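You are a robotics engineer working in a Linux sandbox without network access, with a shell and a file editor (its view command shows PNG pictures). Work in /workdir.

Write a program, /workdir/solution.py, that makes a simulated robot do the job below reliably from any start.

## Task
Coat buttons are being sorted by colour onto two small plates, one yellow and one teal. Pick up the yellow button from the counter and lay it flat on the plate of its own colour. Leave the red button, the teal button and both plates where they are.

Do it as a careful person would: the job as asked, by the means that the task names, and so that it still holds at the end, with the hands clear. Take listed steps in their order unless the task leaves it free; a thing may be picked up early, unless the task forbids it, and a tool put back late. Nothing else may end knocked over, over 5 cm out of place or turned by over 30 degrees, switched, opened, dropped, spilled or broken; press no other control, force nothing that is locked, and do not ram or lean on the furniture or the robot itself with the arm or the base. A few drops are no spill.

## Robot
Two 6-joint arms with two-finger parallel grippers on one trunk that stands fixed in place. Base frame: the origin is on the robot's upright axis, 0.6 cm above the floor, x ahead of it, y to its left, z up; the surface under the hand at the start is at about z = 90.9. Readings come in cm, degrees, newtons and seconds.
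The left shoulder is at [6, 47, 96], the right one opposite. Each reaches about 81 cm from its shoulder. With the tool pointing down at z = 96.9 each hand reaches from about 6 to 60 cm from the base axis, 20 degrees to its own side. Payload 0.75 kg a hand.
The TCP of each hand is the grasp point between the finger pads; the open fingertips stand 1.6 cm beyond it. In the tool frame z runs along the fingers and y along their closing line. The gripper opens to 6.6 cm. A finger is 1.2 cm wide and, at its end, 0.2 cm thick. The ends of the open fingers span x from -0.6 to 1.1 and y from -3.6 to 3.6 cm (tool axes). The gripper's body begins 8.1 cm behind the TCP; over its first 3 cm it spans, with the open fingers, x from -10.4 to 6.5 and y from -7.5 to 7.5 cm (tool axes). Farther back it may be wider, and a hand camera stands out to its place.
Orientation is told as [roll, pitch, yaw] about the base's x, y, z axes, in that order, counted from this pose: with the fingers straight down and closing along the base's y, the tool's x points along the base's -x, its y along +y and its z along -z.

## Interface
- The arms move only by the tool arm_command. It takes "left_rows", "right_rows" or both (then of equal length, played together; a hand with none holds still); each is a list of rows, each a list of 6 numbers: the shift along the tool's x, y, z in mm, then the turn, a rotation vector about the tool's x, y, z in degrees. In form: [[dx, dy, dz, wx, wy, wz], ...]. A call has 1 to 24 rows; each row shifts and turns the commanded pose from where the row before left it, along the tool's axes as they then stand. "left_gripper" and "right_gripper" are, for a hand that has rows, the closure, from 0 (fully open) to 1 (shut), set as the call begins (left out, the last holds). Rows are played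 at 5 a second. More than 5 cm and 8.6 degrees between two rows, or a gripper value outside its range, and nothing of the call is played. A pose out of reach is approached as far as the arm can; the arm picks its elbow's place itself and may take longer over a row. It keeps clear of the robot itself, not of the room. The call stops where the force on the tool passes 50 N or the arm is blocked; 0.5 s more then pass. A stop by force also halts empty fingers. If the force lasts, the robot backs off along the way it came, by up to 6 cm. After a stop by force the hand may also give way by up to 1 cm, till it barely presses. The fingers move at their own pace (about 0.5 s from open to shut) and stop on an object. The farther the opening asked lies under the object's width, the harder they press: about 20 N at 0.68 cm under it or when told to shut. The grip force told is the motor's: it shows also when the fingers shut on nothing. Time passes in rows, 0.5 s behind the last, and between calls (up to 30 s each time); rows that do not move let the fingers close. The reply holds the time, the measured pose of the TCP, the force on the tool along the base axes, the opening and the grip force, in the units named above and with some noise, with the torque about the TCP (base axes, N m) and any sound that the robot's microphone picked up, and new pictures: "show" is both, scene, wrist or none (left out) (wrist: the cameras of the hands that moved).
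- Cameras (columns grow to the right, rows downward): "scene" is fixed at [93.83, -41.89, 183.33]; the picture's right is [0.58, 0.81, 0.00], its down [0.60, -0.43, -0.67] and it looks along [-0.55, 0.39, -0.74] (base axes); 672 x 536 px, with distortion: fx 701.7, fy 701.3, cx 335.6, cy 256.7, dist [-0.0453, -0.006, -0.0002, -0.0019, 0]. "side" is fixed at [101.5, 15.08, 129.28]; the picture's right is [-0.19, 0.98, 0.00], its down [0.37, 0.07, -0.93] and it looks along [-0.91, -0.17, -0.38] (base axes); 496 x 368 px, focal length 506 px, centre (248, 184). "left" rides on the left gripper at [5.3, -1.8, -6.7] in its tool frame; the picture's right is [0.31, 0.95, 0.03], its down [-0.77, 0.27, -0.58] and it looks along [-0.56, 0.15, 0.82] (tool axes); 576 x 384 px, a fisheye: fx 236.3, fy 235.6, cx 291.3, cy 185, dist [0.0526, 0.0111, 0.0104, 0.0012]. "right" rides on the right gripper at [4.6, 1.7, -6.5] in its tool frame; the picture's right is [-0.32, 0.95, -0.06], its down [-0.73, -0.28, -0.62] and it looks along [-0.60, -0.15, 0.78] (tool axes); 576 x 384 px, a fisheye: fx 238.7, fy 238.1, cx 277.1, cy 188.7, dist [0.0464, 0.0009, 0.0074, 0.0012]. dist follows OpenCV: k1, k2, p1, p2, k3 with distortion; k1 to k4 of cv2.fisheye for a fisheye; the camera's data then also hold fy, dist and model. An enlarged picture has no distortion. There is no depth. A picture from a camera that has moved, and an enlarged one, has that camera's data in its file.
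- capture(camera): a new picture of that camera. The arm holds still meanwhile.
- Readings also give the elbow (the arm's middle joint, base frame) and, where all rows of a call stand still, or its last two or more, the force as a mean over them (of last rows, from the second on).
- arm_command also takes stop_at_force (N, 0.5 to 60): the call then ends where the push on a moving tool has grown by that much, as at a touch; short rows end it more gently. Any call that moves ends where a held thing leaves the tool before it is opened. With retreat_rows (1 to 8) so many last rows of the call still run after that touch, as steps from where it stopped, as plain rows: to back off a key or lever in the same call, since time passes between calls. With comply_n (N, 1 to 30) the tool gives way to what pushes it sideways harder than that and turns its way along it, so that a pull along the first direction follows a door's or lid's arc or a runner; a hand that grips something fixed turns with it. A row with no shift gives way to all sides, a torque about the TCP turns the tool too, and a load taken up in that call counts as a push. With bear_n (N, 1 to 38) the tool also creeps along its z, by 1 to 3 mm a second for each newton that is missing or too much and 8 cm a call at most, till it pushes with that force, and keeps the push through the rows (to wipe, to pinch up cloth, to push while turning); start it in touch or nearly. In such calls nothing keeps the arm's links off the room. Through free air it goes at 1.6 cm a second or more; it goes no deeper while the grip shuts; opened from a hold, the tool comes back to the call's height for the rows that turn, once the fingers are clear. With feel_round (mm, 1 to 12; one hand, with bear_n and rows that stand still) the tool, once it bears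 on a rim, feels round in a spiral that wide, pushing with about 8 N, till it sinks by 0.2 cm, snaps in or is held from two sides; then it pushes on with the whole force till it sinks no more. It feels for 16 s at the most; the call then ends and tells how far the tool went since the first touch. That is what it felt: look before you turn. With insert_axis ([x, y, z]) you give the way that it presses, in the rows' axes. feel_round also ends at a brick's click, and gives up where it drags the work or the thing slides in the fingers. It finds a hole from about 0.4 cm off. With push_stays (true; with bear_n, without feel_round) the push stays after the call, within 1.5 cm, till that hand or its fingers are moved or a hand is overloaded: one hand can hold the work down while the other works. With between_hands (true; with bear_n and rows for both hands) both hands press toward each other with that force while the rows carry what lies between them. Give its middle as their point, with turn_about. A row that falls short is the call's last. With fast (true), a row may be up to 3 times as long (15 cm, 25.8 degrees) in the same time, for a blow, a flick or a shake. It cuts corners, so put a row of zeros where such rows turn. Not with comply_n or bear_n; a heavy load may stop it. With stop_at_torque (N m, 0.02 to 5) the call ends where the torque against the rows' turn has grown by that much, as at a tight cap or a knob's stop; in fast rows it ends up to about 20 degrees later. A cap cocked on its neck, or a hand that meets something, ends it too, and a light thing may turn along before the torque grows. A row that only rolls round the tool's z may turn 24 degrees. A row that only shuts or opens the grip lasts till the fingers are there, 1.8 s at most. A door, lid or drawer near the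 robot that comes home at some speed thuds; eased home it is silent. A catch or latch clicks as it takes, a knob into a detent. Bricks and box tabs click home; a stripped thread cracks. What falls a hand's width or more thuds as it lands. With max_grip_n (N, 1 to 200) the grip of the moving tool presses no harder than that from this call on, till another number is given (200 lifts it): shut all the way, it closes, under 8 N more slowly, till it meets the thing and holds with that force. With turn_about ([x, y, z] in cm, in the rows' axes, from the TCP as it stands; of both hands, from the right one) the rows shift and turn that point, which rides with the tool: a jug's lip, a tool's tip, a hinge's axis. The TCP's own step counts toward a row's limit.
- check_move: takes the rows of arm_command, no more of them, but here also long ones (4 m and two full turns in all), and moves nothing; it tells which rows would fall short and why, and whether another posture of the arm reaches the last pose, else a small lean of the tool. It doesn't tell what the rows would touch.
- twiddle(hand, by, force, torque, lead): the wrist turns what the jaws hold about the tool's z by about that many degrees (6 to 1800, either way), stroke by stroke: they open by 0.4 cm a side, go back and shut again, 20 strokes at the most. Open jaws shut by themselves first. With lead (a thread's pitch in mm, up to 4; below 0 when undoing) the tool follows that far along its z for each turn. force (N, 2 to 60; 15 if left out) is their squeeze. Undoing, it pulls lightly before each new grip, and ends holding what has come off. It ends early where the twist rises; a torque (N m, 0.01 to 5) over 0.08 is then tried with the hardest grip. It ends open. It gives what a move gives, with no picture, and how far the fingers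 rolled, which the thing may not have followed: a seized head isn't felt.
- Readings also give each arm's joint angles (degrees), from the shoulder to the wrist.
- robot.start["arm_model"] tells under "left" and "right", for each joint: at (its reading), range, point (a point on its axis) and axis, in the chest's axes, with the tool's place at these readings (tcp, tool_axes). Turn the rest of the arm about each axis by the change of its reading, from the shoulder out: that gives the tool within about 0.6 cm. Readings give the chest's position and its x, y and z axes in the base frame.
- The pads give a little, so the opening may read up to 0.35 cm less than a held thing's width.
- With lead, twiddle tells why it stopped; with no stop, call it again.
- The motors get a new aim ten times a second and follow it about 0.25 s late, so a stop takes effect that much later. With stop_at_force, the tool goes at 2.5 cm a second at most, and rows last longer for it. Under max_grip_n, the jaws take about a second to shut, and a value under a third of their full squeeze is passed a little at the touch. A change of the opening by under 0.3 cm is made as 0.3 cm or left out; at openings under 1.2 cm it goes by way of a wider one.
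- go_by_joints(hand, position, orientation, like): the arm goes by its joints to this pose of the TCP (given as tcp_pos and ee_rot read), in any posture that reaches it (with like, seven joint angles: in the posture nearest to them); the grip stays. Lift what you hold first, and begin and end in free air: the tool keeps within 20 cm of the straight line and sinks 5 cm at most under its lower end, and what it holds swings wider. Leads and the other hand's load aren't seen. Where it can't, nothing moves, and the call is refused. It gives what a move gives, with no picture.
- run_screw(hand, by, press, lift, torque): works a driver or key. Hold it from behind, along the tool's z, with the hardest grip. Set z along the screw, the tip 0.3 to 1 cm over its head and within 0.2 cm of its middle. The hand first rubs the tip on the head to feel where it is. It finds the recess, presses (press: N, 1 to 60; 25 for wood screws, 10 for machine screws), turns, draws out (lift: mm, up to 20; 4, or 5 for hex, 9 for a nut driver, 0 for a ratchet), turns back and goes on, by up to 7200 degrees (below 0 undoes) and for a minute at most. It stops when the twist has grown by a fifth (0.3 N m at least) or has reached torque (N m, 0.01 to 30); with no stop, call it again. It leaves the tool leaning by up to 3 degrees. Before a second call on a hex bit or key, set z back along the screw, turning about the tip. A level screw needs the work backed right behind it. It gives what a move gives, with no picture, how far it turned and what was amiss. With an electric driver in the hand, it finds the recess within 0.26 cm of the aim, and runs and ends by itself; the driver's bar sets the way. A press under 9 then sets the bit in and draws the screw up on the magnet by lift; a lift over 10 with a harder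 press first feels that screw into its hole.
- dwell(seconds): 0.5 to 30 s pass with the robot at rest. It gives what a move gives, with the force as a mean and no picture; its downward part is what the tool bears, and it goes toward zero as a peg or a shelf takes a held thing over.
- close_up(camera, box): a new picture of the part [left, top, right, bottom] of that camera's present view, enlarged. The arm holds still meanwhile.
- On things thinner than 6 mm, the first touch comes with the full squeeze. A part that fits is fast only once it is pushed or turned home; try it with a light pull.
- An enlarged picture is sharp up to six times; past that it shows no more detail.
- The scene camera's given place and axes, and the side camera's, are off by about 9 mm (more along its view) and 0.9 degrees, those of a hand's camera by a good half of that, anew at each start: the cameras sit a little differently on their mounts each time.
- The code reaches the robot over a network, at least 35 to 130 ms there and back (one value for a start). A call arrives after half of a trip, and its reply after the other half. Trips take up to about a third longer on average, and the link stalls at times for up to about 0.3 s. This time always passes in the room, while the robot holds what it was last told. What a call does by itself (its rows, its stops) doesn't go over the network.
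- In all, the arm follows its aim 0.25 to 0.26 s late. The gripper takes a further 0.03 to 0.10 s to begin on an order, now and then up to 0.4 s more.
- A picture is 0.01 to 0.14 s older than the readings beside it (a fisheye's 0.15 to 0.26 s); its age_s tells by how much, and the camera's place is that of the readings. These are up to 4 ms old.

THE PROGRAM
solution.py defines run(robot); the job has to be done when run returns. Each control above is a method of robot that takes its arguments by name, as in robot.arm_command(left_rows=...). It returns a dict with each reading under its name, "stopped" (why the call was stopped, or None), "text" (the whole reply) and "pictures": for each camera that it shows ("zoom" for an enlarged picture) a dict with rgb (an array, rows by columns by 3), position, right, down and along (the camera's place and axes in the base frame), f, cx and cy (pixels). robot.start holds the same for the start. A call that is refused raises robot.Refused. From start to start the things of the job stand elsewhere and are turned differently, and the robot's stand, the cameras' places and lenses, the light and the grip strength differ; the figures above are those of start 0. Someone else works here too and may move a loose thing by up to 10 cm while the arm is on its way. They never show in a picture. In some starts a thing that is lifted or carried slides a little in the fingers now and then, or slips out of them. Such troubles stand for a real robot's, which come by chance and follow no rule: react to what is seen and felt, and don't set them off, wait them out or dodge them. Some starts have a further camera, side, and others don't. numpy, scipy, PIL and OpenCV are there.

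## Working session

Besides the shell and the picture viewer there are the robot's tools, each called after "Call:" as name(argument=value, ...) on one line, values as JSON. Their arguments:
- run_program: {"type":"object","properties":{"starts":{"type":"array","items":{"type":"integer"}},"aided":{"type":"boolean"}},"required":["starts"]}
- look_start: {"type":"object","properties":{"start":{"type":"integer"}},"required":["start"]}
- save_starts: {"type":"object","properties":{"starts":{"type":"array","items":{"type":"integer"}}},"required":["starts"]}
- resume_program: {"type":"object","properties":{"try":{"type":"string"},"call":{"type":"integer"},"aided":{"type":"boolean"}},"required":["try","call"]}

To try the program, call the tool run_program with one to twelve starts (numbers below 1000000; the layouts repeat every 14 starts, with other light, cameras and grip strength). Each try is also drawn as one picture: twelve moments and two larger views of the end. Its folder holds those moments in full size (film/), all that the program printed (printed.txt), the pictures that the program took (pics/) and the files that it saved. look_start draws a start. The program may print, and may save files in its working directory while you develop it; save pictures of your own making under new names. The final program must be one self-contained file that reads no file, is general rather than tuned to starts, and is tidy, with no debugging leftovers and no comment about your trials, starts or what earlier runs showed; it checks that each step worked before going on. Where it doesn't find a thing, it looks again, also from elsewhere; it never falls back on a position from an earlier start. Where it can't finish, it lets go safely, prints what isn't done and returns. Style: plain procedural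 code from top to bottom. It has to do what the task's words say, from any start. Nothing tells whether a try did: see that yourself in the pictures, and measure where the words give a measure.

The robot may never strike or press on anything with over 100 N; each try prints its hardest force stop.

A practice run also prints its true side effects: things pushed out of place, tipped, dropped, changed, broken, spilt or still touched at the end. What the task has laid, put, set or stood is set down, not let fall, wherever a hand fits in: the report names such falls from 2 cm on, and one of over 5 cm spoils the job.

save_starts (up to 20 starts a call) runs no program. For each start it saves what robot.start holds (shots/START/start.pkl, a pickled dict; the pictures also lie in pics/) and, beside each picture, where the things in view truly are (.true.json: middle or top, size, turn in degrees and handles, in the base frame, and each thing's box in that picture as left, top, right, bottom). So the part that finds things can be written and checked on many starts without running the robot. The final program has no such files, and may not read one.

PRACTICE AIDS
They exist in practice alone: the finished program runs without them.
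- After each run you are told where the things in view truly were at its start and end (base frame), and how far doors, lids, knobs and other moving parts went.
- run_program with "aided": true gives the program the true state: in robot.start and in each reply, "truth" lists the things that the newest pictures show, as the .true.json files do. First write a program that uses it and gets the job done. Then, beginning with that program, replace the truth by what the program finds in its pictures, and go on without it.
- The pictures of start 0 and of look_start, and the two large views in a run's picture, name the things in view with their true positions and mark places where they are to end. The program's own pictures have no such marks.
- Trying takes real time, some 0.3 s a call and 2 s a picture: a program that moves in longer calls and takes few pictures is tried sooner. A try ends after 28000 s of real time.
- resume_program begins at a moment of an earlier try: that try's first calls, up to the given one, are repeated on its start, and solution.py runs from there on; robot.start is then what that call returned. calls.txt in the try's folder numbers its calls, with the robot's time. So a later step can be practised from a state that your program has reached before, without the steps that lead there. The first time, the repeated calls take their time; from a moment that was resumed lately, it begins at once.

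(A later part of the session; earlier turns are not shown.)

```bash
cd /workdir && f(){ awk -v a=$2 -v b=$3 '{n=$0; gsub(/^[ .]+/,"",n); n=n+0; if(n>=a&&n<=b)print}' $1/log.txt | sed 's/  */ /g; s/np.float64//' | cut -c1-150; }; f runs/012_start54 55 93 | grep -v ' touch_down l\| settle'; echo; f runs/012_start54 335 364 | grep -v ' settle'; echo; f runs/012_start47 60 114 | grep -v '^ \.'; f runs/012_start47 485 497 | grep -v '^ \.'
```

```text
 55 spot_button [53.38 6.73 92.2 ] left
 55 choose_hand None left
 . 56 travel l t61 [52.21 7.56 98.15] [-0.1, -20.0, -40.4] Fz -9.9 w 2.99 0.1 
 . 57 set_opening l t62 [52.22 7.58 98.52] [0.1, -20.2, -40.5] Fz 0.2 w 3.59 0.0 
 59 measure_button True btn [53.31 6.8 92.29] miss [ 0.86 -0.58 -6.63] tilt [ 2.43 -0.52 0.01] span 0.781 slope 0.7 r 0.4 roll 2.3
 60 update_plate True left [53.62 6.6 93.2 ]
 60 lies_in_well True 
 . 61 travel l t64 [ 45.98 13.09 105.2 ] [-0.3, -9.3, -40.2] Fz 9.5 w 3.59 0.0 
 . 63 travel l t67 [52.23 7.86 98.43] [0.3, -20.2, -40.3] Fz -1.3 w 3.59 0.1 
 . 64 set_opening l t68 [52.23 7.85 98.44] [0.3, -20.2, -40.3] Fz -0.2 w 3.59 0.0 
 66 measure_button True btn [53.32 6.75 92.28] miss [ 0.85 -0.89 -6.56] tilt [ 2.43 -0.52 0.01] span 0.781 slope 1.3 r 0.3 roll 2.5
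 67 update_plate True left [53.65 6.53 93.2 ]
 67 plan_grip ((-40.37914705266224), 18) 
 . 68 travel l t70 [52.92 7.11 95.53] [-2.3, -21.6, -39.5] Fz 5.9 w 3.59 0.0 
 70 measure_button True btn [56.23 6.84 92.19] miss [ 3.08 -0.08 -3.74] tilt [ 2.43 -0.52 0.01] span 0.781 slope 0.4 r 2.6 roll 0.1
 70 pick_up False 
 71 update_plate True left [53.51 6.66 93.2 ]
 72 spot_button [56.3 6.81 92.2 ] left
 . 73 travel l t72 [55.21 7.74 97.8 ] [0.0, -26.0, -38.5] Fz -8.7 w 3.59 0.1 
 . 74 set_opening l t73 [55.22 7.74 97.81] [0.0, -26.0, -38.5] Fz -8.5 w 3.59 0.2 
 76 measure_button True btn [56.31 6.76 92.4 ] miss [ 0.91 -0.84 -5.81] tilt [ 2.43 -0.52 0.01] span 0.781 slope 1.0 r 2.8 roll 2.2
 77 update_plate True left [53.75 6.44 93.2 ]
 77 plan_grip ((-8.650025781623725), 28) 
 . 78 travel l t76 [55.94 6.87 95.52] [-3.6, -31.6, -7.1] Fz 5.5 w 3.59 0.0 
 80 measure_button True btn [56.14 6.46 92.18] miss [ 0.02 -0.39 -3.74] tilt [ 2.43 -0.52 0.01] span 0.781 slope 1.3 r 2.4 roll -0.6
 88 touch_down True expected 91.78 got 91.76
 90 measure_button True btn [56.22 6.44 92.04] miss [-0.02 0.05 -0.11] tilt [ 2.43 -0.52 0.01] span 0.781 slope 1.3 r 2.5 roll 0.8
 . 91 set_opening l t89 [56.01 6.37 91.75] [-2.1, -29.9, -8.3] Fz 0.8 w 2.11 27.6 
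 93 pick_up True 

 .335 let_go l t345 [54.68 9.23 96.01] [-2.3, -19.7, -37.1] Fz -4.4 w 2.99 0.1 
336 update_plate True left [55.16 8.91 93.14]
337 spot_button [55.17 8.86 92.14] left
337 choose_hand None left
 .338 travel l t346 [53.96 9.71 98.03] [0.1, -19.9, -38.0] Fz 5.5 w 2.99 0.1 
 .339 set_opening l t348 [53.92 9.82 98.01] [0.3, -19.6, -38.0] Fz 7.9 w 3.59 0.1 
341 measure_button True btn [55.08 8.93 92.34] miss [ 0.9 -0.7 -6.08] tilt [ 2.89 0.26 -0.02] span 0.780 slope 0.5 r 0.1 roll 2.4
342 update_plate True left [55.22 8.9 93.14]
342 lies_in_well True 
 .343 travel l t350 [ 47.33 15.17 105.12] [-0.3, -8.2, -37.5] Fz -0.2 w 3.59 0.0 
 .345 travel l t353 [53.95 9.83 98.6 ] [0.2, -20.4, -37.9] Fz -8.8 w 3.59 0.1 
 .346 set_opening l t354 [53.95 9.82 98.61] [0.2, -20.4, -37.9] Fz -8.4 w 3.59 0.1 
348 measure_button True btn [55.05 8.95 92.33] miss [ 0.86 -0.68 -6.68] tilt [ 2.89 0.26 -0.02] span 0.780 slope 1.3 r 0.2 roll 2.3
349 update_plate True left [55.18 8.92 93.14]
349 plan_grip ((-37.79105324912488), 18) 
 .350 travel l t356 [54.87 9.13 95.49] [-2.8, -21.8, -36.8] Fz 8.6 w 3.59 0.0 
352 measure_button True btn [55.07 8.96 92.18] miss [-0.03 0.01 -3.7 ] tilt [ 2.89 0.26 -0.02] span 0.780 slope 0.5 r 0.1 roll -0.5
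 .354 touch_down l t359 [54.72 9.2 92.65] [-2.9, -19.3, -36.8] Fz -2.6 w 3.59 0.0 
 .355 touch_down l t360 [54.85 9.1 92.42] [-2.9, -19.5, -36.8] Fz 2.9 w 3.59 0.1 
 .356 touch_down l t361 [54.9 9.1 92.04] [-2.8, -19.3, -36.8] Fz -0.7 w 3.59 0.1 
 .357 touch_down l t363 [54.77 9.15 91.79] [-2.9, -18.8, -36.8] Fz 1.9 w 3.59 0.1 
 .358 touch_down l t364 [54.81 9.11 91.79] [-3.0, -18.9, -36.8] Fz 4.7 w 3.59 0.1 
 .359 touch_down l t365 [54.88 9.04 91.77] [-3.0, -19.1, -36.7] Fz -1.0 w 3.59 0.0 
 .360 touch_down l t367 [54.91 9.07 91.79] [-2.9, -19.1, -36.8] Fz 0.3 w 3.59 0.1 
360 touch_down True expected 91.78 got 91.79
362 measure_button True btn [55.23 8.85 92.21] miss [ 0.06 -0.02 0.02] tilt [ 2.89 0.26 -0.02] span 0.780 slope 0.3 r 0.1 roll -0.6
 .363 set_opening l t368 [54.93 9.09 91.8 ] [-2.9, -19.1, -36.8] Fz -0.3 w 0.03 28.4 
363 pick_up False 
 .364 set_opening l t370 [54.93 9.09 91.8 ] [-2.9, -19.1, -36.8] Fz -2.1 w 3.02 0.0 

 65 measure_button True btn [44.75 12.12 91.51] miss [ 0.74 -0.86 -6.55] tilt [-2.67 3.48 -0. ] span 0.814 slope 1.7 r 0.2 roll -4.4
 66 update_plate True left [44.6 12.17 92.62]
 66 plan_grip ((-42.00245180370292), 3) 
 69 measure_button True btn [44.84 12.01 91.53] miss [ 0.26 -0.04 -3.29] tilt [-2.67 3.48 -0. ] span 0.814 slope 1.6 r 0.3 roll 0.4
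 78 touch_down True expected 91.13 got 91.10
 80 measure_button True btn [ 38.83 15.26 100.61] miss [-6.1 3.16 9.3 ] tilt [-2.67 3.48 -0. ] span 0.814 slope 57.8 r 6.5 roll 0.6
 84 measure_button True btn [44.34 12.35 90.99] miss [ 5.54 -3.15 -13.36] tilt [-2.67 3.48 -0. ] span 0.814 slope 2.6 r 0.3 roll -19.3
 95 touch_down True expected 90.59 got 91.19
 97 measure_button True btn [45.29 11.16 90.98] miss [ 0.97 -1.18 -0.61] tilt [-2.67 3.48 -0. ] span 0.814 slope 2.4 r 1.2 roll -19.0
101 measure_button True btn [45.64 11.21 91.51] miss [ 0.48 0.13 -3.39] tilt [-2.67 3.48 -0. ] span 0.814 slope 1.5 r 1.4 roll -0.5
109 touch_down True expected 91.11 got 91.01
111 measure_button True btn [45.73 11.02 91.47] miss [-0.08 -0.14 0.06] tilt [-2.67 3.48 -0. ] span 0.814 slope 1.6 r 1.6 roll -0.3
114 pick_up True 
486 measure_button True btn [48.84 12.15 91.61] miss [ 0.64 -0.76 -6.86] tilt [-3.9 2.28 -0.07] span 0.815 slope 0.1 r 0.1 roll -4.6
487 update_plate True left [48.77 12.25 92.67]
487 lies_in_well True 
493 measure_button True btn [48.82 12.17 91.63] miss [ 0.96 -0.86 -6.44] tilt [-3.9 2.28 -0.07] span 0.815 slope 1.1 r 0.1 roll -4.4
494 update_plate True left [48.77 12.25 92.67]
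494 plan_grip ((-39.133126741318605), 3) 
497 measure_button True btn [ 44.46 14.68 100.47] miss [-4.28 2.67 5.8 ] tilt [-3.9 2.28 -0.07] span 0.815 slope 63.1 r 4.9 roll 0.0
497 pick_up False 
```

```bash
cd /workdir && cat -n dev/core.py | sed -n 1,420p
```

```text
     1	"""Pick the yellow button off the counter and lay it flat on the yellow plate.
     2	
     3	Lengths are in cm and angles in degrees, in the base frame unless said otherwise.
     4	"""
     5	from itertools import combinations
     6	from types import SimpleNamespace
     7	
     8	import cv2
     9	import numpy as np
    10	from scipy.optimize import least_squares
    11	from scipy.signal import fftconvolve
    12	from scipy.spatial.transform import Rotation
    13	
    14	UP = np.array([0.0, 0.0, 1.0])
    15	TOOL_DOWN = np.diag([-1.0, 1.0, -1.0])
    16	
    17	# The robot.
    18	HANDS = ("left", "right")
    19	WAIST, SHOULDER, ELBOW, WRIST = 0, 1, 3, 5
    20	SLACK = np.array([0.12, 1.0, 0.0, 0.45, 0.06, 0.2, 0.06])  # how far friction lets each joint trail
    21	TIP_CORNER = np.array([1.1, 0.0, 1.6])  # between the fingertips, on the camera's side (tool axes)
    22	TIP_THICKNESS = 0.16
    23	FULL_OPENING = 6.6
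    24	PICK_OPENING = 3.6
    25	RELEASE_OPENING = 3.0
    26	MAX_LEAN = 42
    27	
    28	# Rough sizes and colours of the things.
    29	PLATE_RADIUS, PLATE_HEIGHT = 8.8, 2.0
    30	WELL_RADIUS, WELL_HEIGHT = 4.8, 0.5
    31	BUTTON_RADIUS, BUTTON_HEIGHT = 1.15, 0.4
    32	HOLE_SPAN = 0.8  # between opposite thread holes
    33	HUES = {"yellow": (23, 12), "red": (0, 9), "teal": (90, 18)}  # middle, half width (OpenCV hue)
    34	
    35	CARRY_HEIGHT = PLATE_HEIGHT + 1.3
    36	
    37	
    38	class Unfinished(Exception):
    39	    """The job can't be taken further."""
    40	
    41	
    42	# ---------------------------------------------------------------- geometry
    43	
    44	def unit(vector):
    45	    return vector / np.linalg.norm(vector)
    46	
    47	
    48	def flat_distance(a, b):
    49	    return np.linalg.norm(a[:2] - b[:2])
    50	
    51	
    52	def at_height(point, z):
    53	    return np.array([point[0], point[1], z])
    54	
    55	
    56	def turn(vector):
    57	    return Rotation.from_rotvec(vector, degrees=True).as_matrix()
    58	
    59	
    60	def turn_vector(matrix):
    61	    return Rotation.from_matrix(matrix).as_rotvec(degrees=True)
    62	
    63	
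    64	def slope(normal):
    65	    return np.degrees(np.arccos(np.clip(normal[2], -1, 1)))
    66	
    67	
    68	def tool_axes(heading, lean, roll=0.0):
    69	    """Fingers down, their tips swung by `lean` toward `heading`, closing across it."""
    70	    return Rotation.from_euler("yxz", [-lean, roll, heading], degrees=True).as_matrix() @ TOOL_DOWN
    71	
    72	
    73	def ahead_and_across(heading):
    74	    axes = turn(UP * heading)
    75	    return axes[:, 0], axes[:, 1]
    76	
    77	
    78	# ---------------------------------------------------------------- moving
    79	
    80	def tool_pose(job, hand):
    81	    axes = Rotation.from_euler("xyz", job.now[f"{hand}_ee_rot"], degrees=True).as_matrix()
    82	    return np.array(job.now[f"{hand}_tcp_pos"]), axes @ TOOL_DOWN
    83	
    84	
    85	def fingertips(job, hand):
    86	    position, axes = tool_pose(job, hand)
    87	    return position + axes @ TIP_CORNER
    88	
    89	
    90	def joints(job, hand):
    91	    return np.array(job.now[f"{hand}_joint angles"])
    92	
    93	
    94	def shoulder(job, hand):
    95	    return np.add(job.now["arm_model"][hand]["point"][SHOULDER], job.now["chest position"])
    96	
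    97	
    98	def bearing(job, hand, spot):
    99	    way = spot - shoulder(job, hand)
   100	    return np.degrees(np.arctan2(way[1], way[0]))
   101	
   102	
   103	def in_workspace(job, spot):
   104	    ways = [spot - shoulder(job, hand) for hand in HANDS]
   105	    return any(way[0] > 12 and abs(way[2]) < 12 and np.linalg.norm(way) < 80 for way in ways)
   106	
   107	
   108	def kinematics(job, hand, angles):
   109	    """TCP, tool axes and the fingertips' Jacobian (per degree) at these joint angles."""
   110	    model = job.now["arm_model"][hand]
   111	    frame, origin = np.eye(3), np.array(job.now["chest position"], float)
   112	    hinges = []
   113	    for axis, point, change in zip(np.array(model["axis"]), np.array(model["point"]),
   114	                                   angles - model["at"]):
   115	        pivot = origin + frame @ point
   116	        hinges.append((frame @ axis, pivot))
   117	        frame = frame @ turn(axis * change)
   118	        origin = pivot - frame @ point
   119	    position, axes = origin + frame @ model["tcp"], frame @ np.transpose(model["tool_axes"])
   120	    tips = position + axes @ TIP_CORNER
   121	    columns = [np.r_[np.radians(np.cross(axis, tips - pivot)), axis] for axis, pivot in hinges]
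   122	    return position, axes, np.transpose(columns)
   123	
   124	
   125	def joints_for(job, hand, spot, axes):
   126	    """The joint angles, nearest to the present ones, that put the fingertips at a spot."""
   127	    angles = joints(job, hand)
   128	    for _ in range(20):
   129	        position, frame, jacobian = kinematics(job, hand, angles)
   130	        miss = np.r_[spot - position - frame @ TIP_CORNER, turn_vector(axes @ frame.T)]
   131	        if np.linalg.norm(miss) < 0.001:
   132	            return angles
   133	        step = np.linalg.pinv(jacobian) @ miss
   134	        angles = angles + step / max(1, abs(step).max() / 10)
   135	    raise Unfinished("a place is out of the arm's reach")
   136	
   137	
   138	def least_lean(job, hand, spot, heading=None):
   139	    """The lean that lets the fingertips reach a spot with a bent elbow; over MAX_LEAN if none."""
   140	    model = job.now["arm_model"][hand]
   141	    points = np.array(model["point"])
   142	    upper, fore = np.linalg.norm(np.diff(points[[SHOULDER, ELBOW, WRIST]], axis=0), axis=1)
   143	    wrist = np.array(model["tool_axes"]) @ (points[WRIST] - model["tcp"]) - TIP_CORNER
   144	    heading = bearing(job, hand, spot) if heading is None else heading
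   145	    for lean in range(3, 90):
   146	        span = spot + tool_axes(heading, lean) @ wrist - shoulder(job, hand)
   147	        if np.linalg.norm(span) < 0.975 * (upper + fore):
   148	            break
   149	    return lean
   150	
   151	
   152	def drive(job, hand, change):
   153	    """Turn the joints by `change`, taking up their slack first; idle joints are relaxed."""
   154	    start, lag = joints(job, hand), job.lag[hand]
   155	    way = np.sign(change) * (abs(change) > 0.08)
   156	    lead = way * np.maximum(SLACK, way * lag)
   157	    shift, swing = np.linalg.norm((kinematics(job, hand, start)[2] @ change).reshape(2, 3), axis=1)
   158	    count = int(max(shift / 3, swing / 5, abs(change).max() / 4)) + 1
   159	    path = [start + lag, start + (lag + lead) / 2]
   160	    path += [start + lead + change * step / count for step in range(count + 1)]
   161	    poses = [kinematics(job, hand, angles)[:2] for angles in path + path[-1:]]
   162	    rows = [np.r_[10 * a.T @ (q - p), turn_vector(a.T @ b)].tolist()
   163	            for (p, a), (q, b) in zip(poses, poses[1:])]
   164	    job.now.update(job.robot.arm_command(**{f"{hand}_rows": rows}))
   165	    moved = joints(job, hand) - start
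   166	    lag = np.where(way * moved > 0.15, way * SLACK, abs(way) * (lead + change - moved))
   167	    job.lag[hand] = np.zeros(7) if job.now["stopped"] else lag
   168	
   169	
   170	def nudge(job, hand, shift):
   171	    """Shift the fingertips a little, by the three joints that do it most exactly."""
   172	    used = [WAIST, SHOULDER, WRIST]
   173	    change = np.zeros(7)
   174	    change[used] = np.linalg.solve(kinematics(job, hand, joints(job, hand))[2][:3, used], shift)
   175	    drive(job, hand, change)
   176	
   177	
   178	def settle(job, hand, spot, within):
   179	    """Nudge the fingertips to a spot near by, to within so much sideways."""
   180	    for _ in range(5):
   181	        miss = spot - fingertips(job, hand)
   182	        if np.linalg.norm(miss[:2]) < within and abs(miss[2]) < 0.3:
   183	            return
   184	        nudge(job, hand, miss)
   185	
   186	
   187	def travel(job, hand, spot, axes, holding=False):
   188	    """Take the fingertips along a straight line, leg by leg; stop if the held button is lost."""
   189	    begin, begin_axes = fingertips(job, hand), tool_pose(job, hand)[1]
   190	    swing = turn_vector(axes @ begin_axes.T)
   191	    length = 6 if holding else 15
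   192	    legs = int(max(np.linalg.norm(spot - begin) / length, np.linalg.norm(swing) / 40)) + 1
   193	    for share in np.arange(1, legs + 1) / legs:
   194	        goal, goal_axes = begin + (spot - begin) * share, turn(swing * share) @ begin_axes
   195	        for _ in range(3):
   196	            drive(job, hand, joints_for(job, hand, goal, goal_axes) - joints(job, hand))
   197	            if holding and not holds_button(job, hand):
   198	                return
   199	            if np.linalg.norm(goal - fingertips(job, hand)) < 2.5:
   200	                break
   201	        else:
   202	            raise Unfinished("the arm is held up on its way")
   203	
   204	
   205	def touch_down(job, hand, spot):
   206	    """Lower the fingertips toward a spot till they stall, and leave them resting without load."""
   207	    heights = []
   208	    for _ in range(24):
   209	        miss = spot - fingertips(job, hand)
   210	        if miss[2] > 1.5:
   211	            break
   212	        steering = 0.7 if miss[2] < -0.25 else 0.0
   213	        nudge(job, hand, at_height(steering * miss, min(miss[2] + 0.8, -0.3)))
   214	        heights.append(fingertips(job, hand)[2])
   215	        steps = 2 if heights[-1] < spot[2] + 0.3 else 3
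   216	        if len(heights) > steps and np.ptp(heights[-1 - steps:]) < 0.04 * steps:
   217	            drive(job, hand, np.zeros(7))
   218	            if fingertips(job, hand)[2] < heights[-1] + 0.08:
   219	                return True
   220	            heights = []
   221	    return False
   222	
   223	
   224	def opening(job, hand):
   225	    return job.now[f"{hand}_gripper_width"]
   226	
   227	
   228	def set_opening(job, hand, width):
   229	    job.now.update(job.robot.arm_command(**{
   230	        f"{hand}_rows": [[0.0] * 6] * 4, f"{hand}_gripper": 1 - width / FULL_OPENING}))
   231	
   232	
   233	def holds_button(job, hand):
   234	    return opening(job, hand) > 0.15 and job.now[f"{hand}_grasp_force"] > 3
   235	
   236	
   237	def hover(job, hand, target, back=0.0, twist=0.0):
   238	    """Bring the fingertips `back` short of a target in free air, facing it with a twisted heading."""
   239	    heading = bearing(job, hand, target) + twist
   240	    spot = target - back * ahead_and_across(heading)[0]
   241	    travel(job, hand, spot, tool_axes(heading, least_lean(job, hand, spot, heading)))
   242	
   243	
   244	def park(job, hand):
   245	    """Draw a hand back toward its own shoulder, out of the other's way and the cameras' view."""
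   246	    home = shoulder(job, hand)
   247	    hover(job, hand, home + [20, -14 * np.sign(home[1]), 19])
   248	
   249	
   250	# ---------------------------------------------------------------- cameras
   251	
   252	def make_view(job, camera, picture):
   253	    """A picture with its lens and pose; a hand camera's pose gets the measured corrections."""
   254	    position = np.array(picture["position"], float)
   255	    axes = np.column_stack([picture["right"], picture["down"], picture["along"]])
   256	    if camera in HANDS:
   257	        tips = fingertips(job, camera)
   258	        position += tool_pose(job, camera)[1] @ job.mount.get(camera, np.zeros(3))
   259	        position, axes = tips + job.tilt[camera] @ (position - tips), job.tilt[camera] @ axes
   260	    matrix = np.array([[picture["f"], 0, picture["cx"]],
   261	                       [0, picture.get("fy", picture["f"]), picture["cy"]], [0, 0, 1.0]])
   262	    return SimpleNamespace(
   263	        camera=camera, rgb=np.ascontiguousarray(picture["rgb"], np.uint8), position=position,
   264	        axes=axes, matrix=matrix, dist=np.array(picture.get("dist", np.zeros(5)), float),
   265	        lens=cv2.fisheye if picture.get("model") == "fisheye" else cv2)
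   266	
   267	
   268	def rays(view, pixels):
   269	    pixels = np.array(pixels, float).reshape(-1, 1, 2)
   270	    ideal = view.lens.undistortPoints(pixels, view.matrix, view.dist).reshape(-1, 2)
   271	    directions = np.c_[ideal, np.ones(len(ideal))] @ view.axes.T
   272	    return directions / np.linalg.norm(directions, axis=1, keepdims=True)
   273	
   274	
   275	def look(job, camera):
   276	    return make_view(job, camera, job.robot.capture(camera=camera)["pictures"][camera])
   277	
   278	
   279	def look_closely(job, wide, spot, radius):
   280	    """Enlarge what lies within `radius` of a spot in a wide view; None if it is out of view."""
   281	    local = (spot - wide.position) @ wide.axes
   282	    pixel = wide.lens.projectPoints(local.reshape(1, 1, 3), np.zeros(3), np.zeros(3),
   283	                                    wide.matrix, wide.dist)[0].ravel()
   284	    size = wide.rgb.shape[1::-1]
   285	    if local[2] <= 0 or (pixel < 0).any() or (pixel > size).any():
   286	        return None
   287	    half = np.clip(wide.matrix[0, 0] * radius / np.linalg.norm(local), 40, 130)
   288	    box = np.r_[np.maximum(pixel - half, 0), np.minimum(pixel + half, size)]
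   289	    reply = job.robot.close_up(camera=wide.camera, box=box.astype(int).tolist())
   290	    return make_view(job, wide.camera, reply["pictures"]["zoom"])
   291	
   292	
   293	# ---------------------------------------------------------------- seeing
   294	
   295	def colour_mask(rgb, colour):
   296	    hue, saturation, value = cv2.split(cv2.cvtColor(cv2.GaussianBlur(rgb, (3, 3), 0),
   297	                                                    cv2.COLOR_RGB2HSV))
   298	    middle, half = HUES[colour]
   299	    near = abs((hue.astype(int) - middle + 90) % 180 - 90) <= half
   300	    return (near & (value > 45) & (saturation * (value / 255) > 24)).astype(np.uint8)
   301	
   302	
   303	def warmth(rgb):
   304	    """A brightness that is high on yellow and that a white sheen raises little."""
   305	    return cv2.GaussianBlur(rgb @ np.float32([1, 0, -0.5]), (3, 3), 0)
   306	
   307	
   308	def circle_through(points):
   309	    solution = np.linalg.lstsq(np.c_[2 * points, np.ones(len(points))],
   310	                               (points ** 2).sum(axis=1), rcond=None)[0]
   311	    return solution[:2], np.sqrt(max(solution[2] + solution[:2] @ solution[:2], 1e-12))
   312	
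   313	
   314	def fit_outline(points, tolerance):
   315	    """The circle round a partly hidden disc: its middle, its radius and the share that is seen."""
   316	    best, best_score = None, 5
   317	    for trio in np.random.default_rng(0).integers(len(points), size=(120, 3)):
   318	        middle, radius = circle_through(points[trio])
   319	        if radius > np.ptp(points, axis=0).max():
   320	            continue
   321	        error = np.linalg.norm(points - middle, axis=1) / radius - 1
   322	        score = (abs(error) < tolerance).sum() - (error > tolerance).sum()
   323	        if score > best_score:
   324	            best, best_score = points[abs(error) < tolerance], score
   325	    if best is None:
   326	        return None, 0.0, 0.0
   327	    middle, radius = circle_through(best)
   328	    angles = np.sort(np.arctan2(*(best - middle).T))
   329	    gaps = np.diff(angles, append=angles[0] + 2 * np.pi)
   330	    arc = gaps[gaps < 0.6].sum() / (2 * np.pi)
   331	    fill = cv2.contourArea(np.float32(points / radius)) / np.pi
   332	    return middle, radius, min(arc, fill)
   333	
   334	
   335	def find_discs(view, colour):
   336	    """Level discs of a colour, as (way to the middle, radius, share seen) per cm below the camera."""
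   337	    discs = []
   338	    outlines = cv2.findContours(colour_mask(view.rgb, colour), cv2.RETR_EXTERNAL,
   339	                                cv2.CHAIN_APPROX_NONE)[0]
   340	    for outline in sorted(outlines, key=cv2.contourArea, reverse=True):
   341	        area = cv2.contourArea(outline)
   342	        if area < 25:
   343	            continue
   344	        directions = rays(view, outline)
   345	        if directions[:, 2].max() > -0.1:
   346	            continue
   347	        points = directions[:, :2] / -directions[:, 2:]
   348	        middle, radius, share = fit_outline(points, 0.03 + 1.5 / np.sqrt(area))
   349	        if share > 0.3:
   350	            discs.append((np.r_[middle, -1.0], radius, share))
   351	    return discs
   352	
   353	
   354	def range_plates(job, view):
   355	    """The middles of the rims of what look like yellow plates, from how large they look."""
   356	    middles = [view.position + way * PLATE_RADIUS / radius
   357	               for way, radius, share in find_discs(view, "yellow") if share > 0.45]
   358	    return [middle for middle in middles if in_workspace(job, middle)]
   359	
   360	
   361	def find_plates(job, view, colour, least_share):
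   362	    """The middles of the rims of what look like plates on the counter."""
   363	    depth = view.position[2] - job.level - PLATE_HEIGHT
   364	    return [view.position + way * depth for way, radius, share in find_discs(view, colour)
   365	            if share > least_share and 0.8 < radius * depth / PLATE_RADIUS < 1.25]
   366	
   367	
   368	def find_buttons(job, view, colour):
   369	    """The tops of what look like buttons on the counter, the nearest to the plate first."""
   370	    depth = view.position[2] - job.level - BUTTON_HEIGHT
   371	    spots = [view.position + way * depth for way, radius, share in find_discs(view, colour)
   372	             if share > 0.5 and 0.7 < radius * depth / BUTTON_RADIUS < 1.7]
   373	    return sorted((spot for spot in spots if in_workspace(job, spot)),
   374	                  key=lambda spot: flat_distance(spot, job.plate))
   375	
   376	
   377	def find_holes(view):
   378	    """The pixels of a yellow button's four thread holes, in order round their middle."""
   379	    warm = warmth(view.rgb)
   380	    around = cv2.morphologyEx(warm, cv2.MORPH_CLOSE, np.ones((45, 45)))
   381	    dark = ((warm < 0.6 * around) & (around > 40)).astype(np.uint8)
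   382	    _, _, stats, middles = cv2.connectedComponentsWithStats(dark)
   383	    yellow = colour_mask(view.rgb, "yellow")
   384	    spots = []
   385	    for (left, top, width, height, area), middle in zip(stats[1:], middles[1:]):
   386	        patch = yellow[max(top - height, 0):top + 2 * height, max(left - width, 0):left + 2 * width]
   387	        if area >= max(8, 0.45 * width * height) and patch.mean() > 0.6:
   388	            spots.append((area, *middle))
   389	    for four in map(np.array, combinations(sorted(spots, reverse=True)[:12], 4)):
   390	        areas, pixels = four[:, 0], four[:, 1:]
   391	        spokes = pixels - pixels.mean(axis=0)
   392	        pixels = pixels[np.argsort(np.arctan2(*spokes.T))]
   393	        skew = np.linalg.norm(pixels[0] - pixels[1] + pixels[2] - pixels[3])
   394	        spread = cv2.contourArea(pixels.astype(np.float32)) / areas.mean()
   395	        if skew < 0.12 * np.linalg.norm(spokes) and 4 < spread < 25 and areas[0] < 2 * areas[3]:
   396	            return pixels
   397	    return None
   398	
   399	
   400	def button_pose(view, holes):
   401	    """The normal of the plane where the holes form a square, and the way to them per cm of span."""
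   402	    directions = rays(view, holes)
   403	
   404	    def corners(tilt):
   405	        return directions / -(directions @ turn(np.r_[tilt, 0]) @ UP)[:, None]
   406	
   407	    def unsquareness(tilt):
   408	        a, b = corners(tilt)[:2] - corners(tilt)[2:]
   409	        return np.array([a @ a - b @ b, 2 * a @ b]) / (a @ a + b @ b)
   410	
   411	    tilt = least_squares(unsquareness, np.zeros(2), method="lm").x
   412	    points = corners(tilt)
   413	    return turn(np.r_[tilt, 0]) @ UP, points.mean(axis=0) / np.linalg.norm(points[0] - points[2])
   414	
   415	
   416	def find_plain_face(view, spot):
   417	    """The middle of a yellow button that lies face down near a spot and as high, by its edge."""
   418	    pitch, size = 0.05, 400
   419	    corner = spot - np.array([1, 1, 0]) * pitch * size / 2
   420	    plane = np.column_stack([[pitch, 0, 0], [0, pitch, 0], corner - view.position])
```

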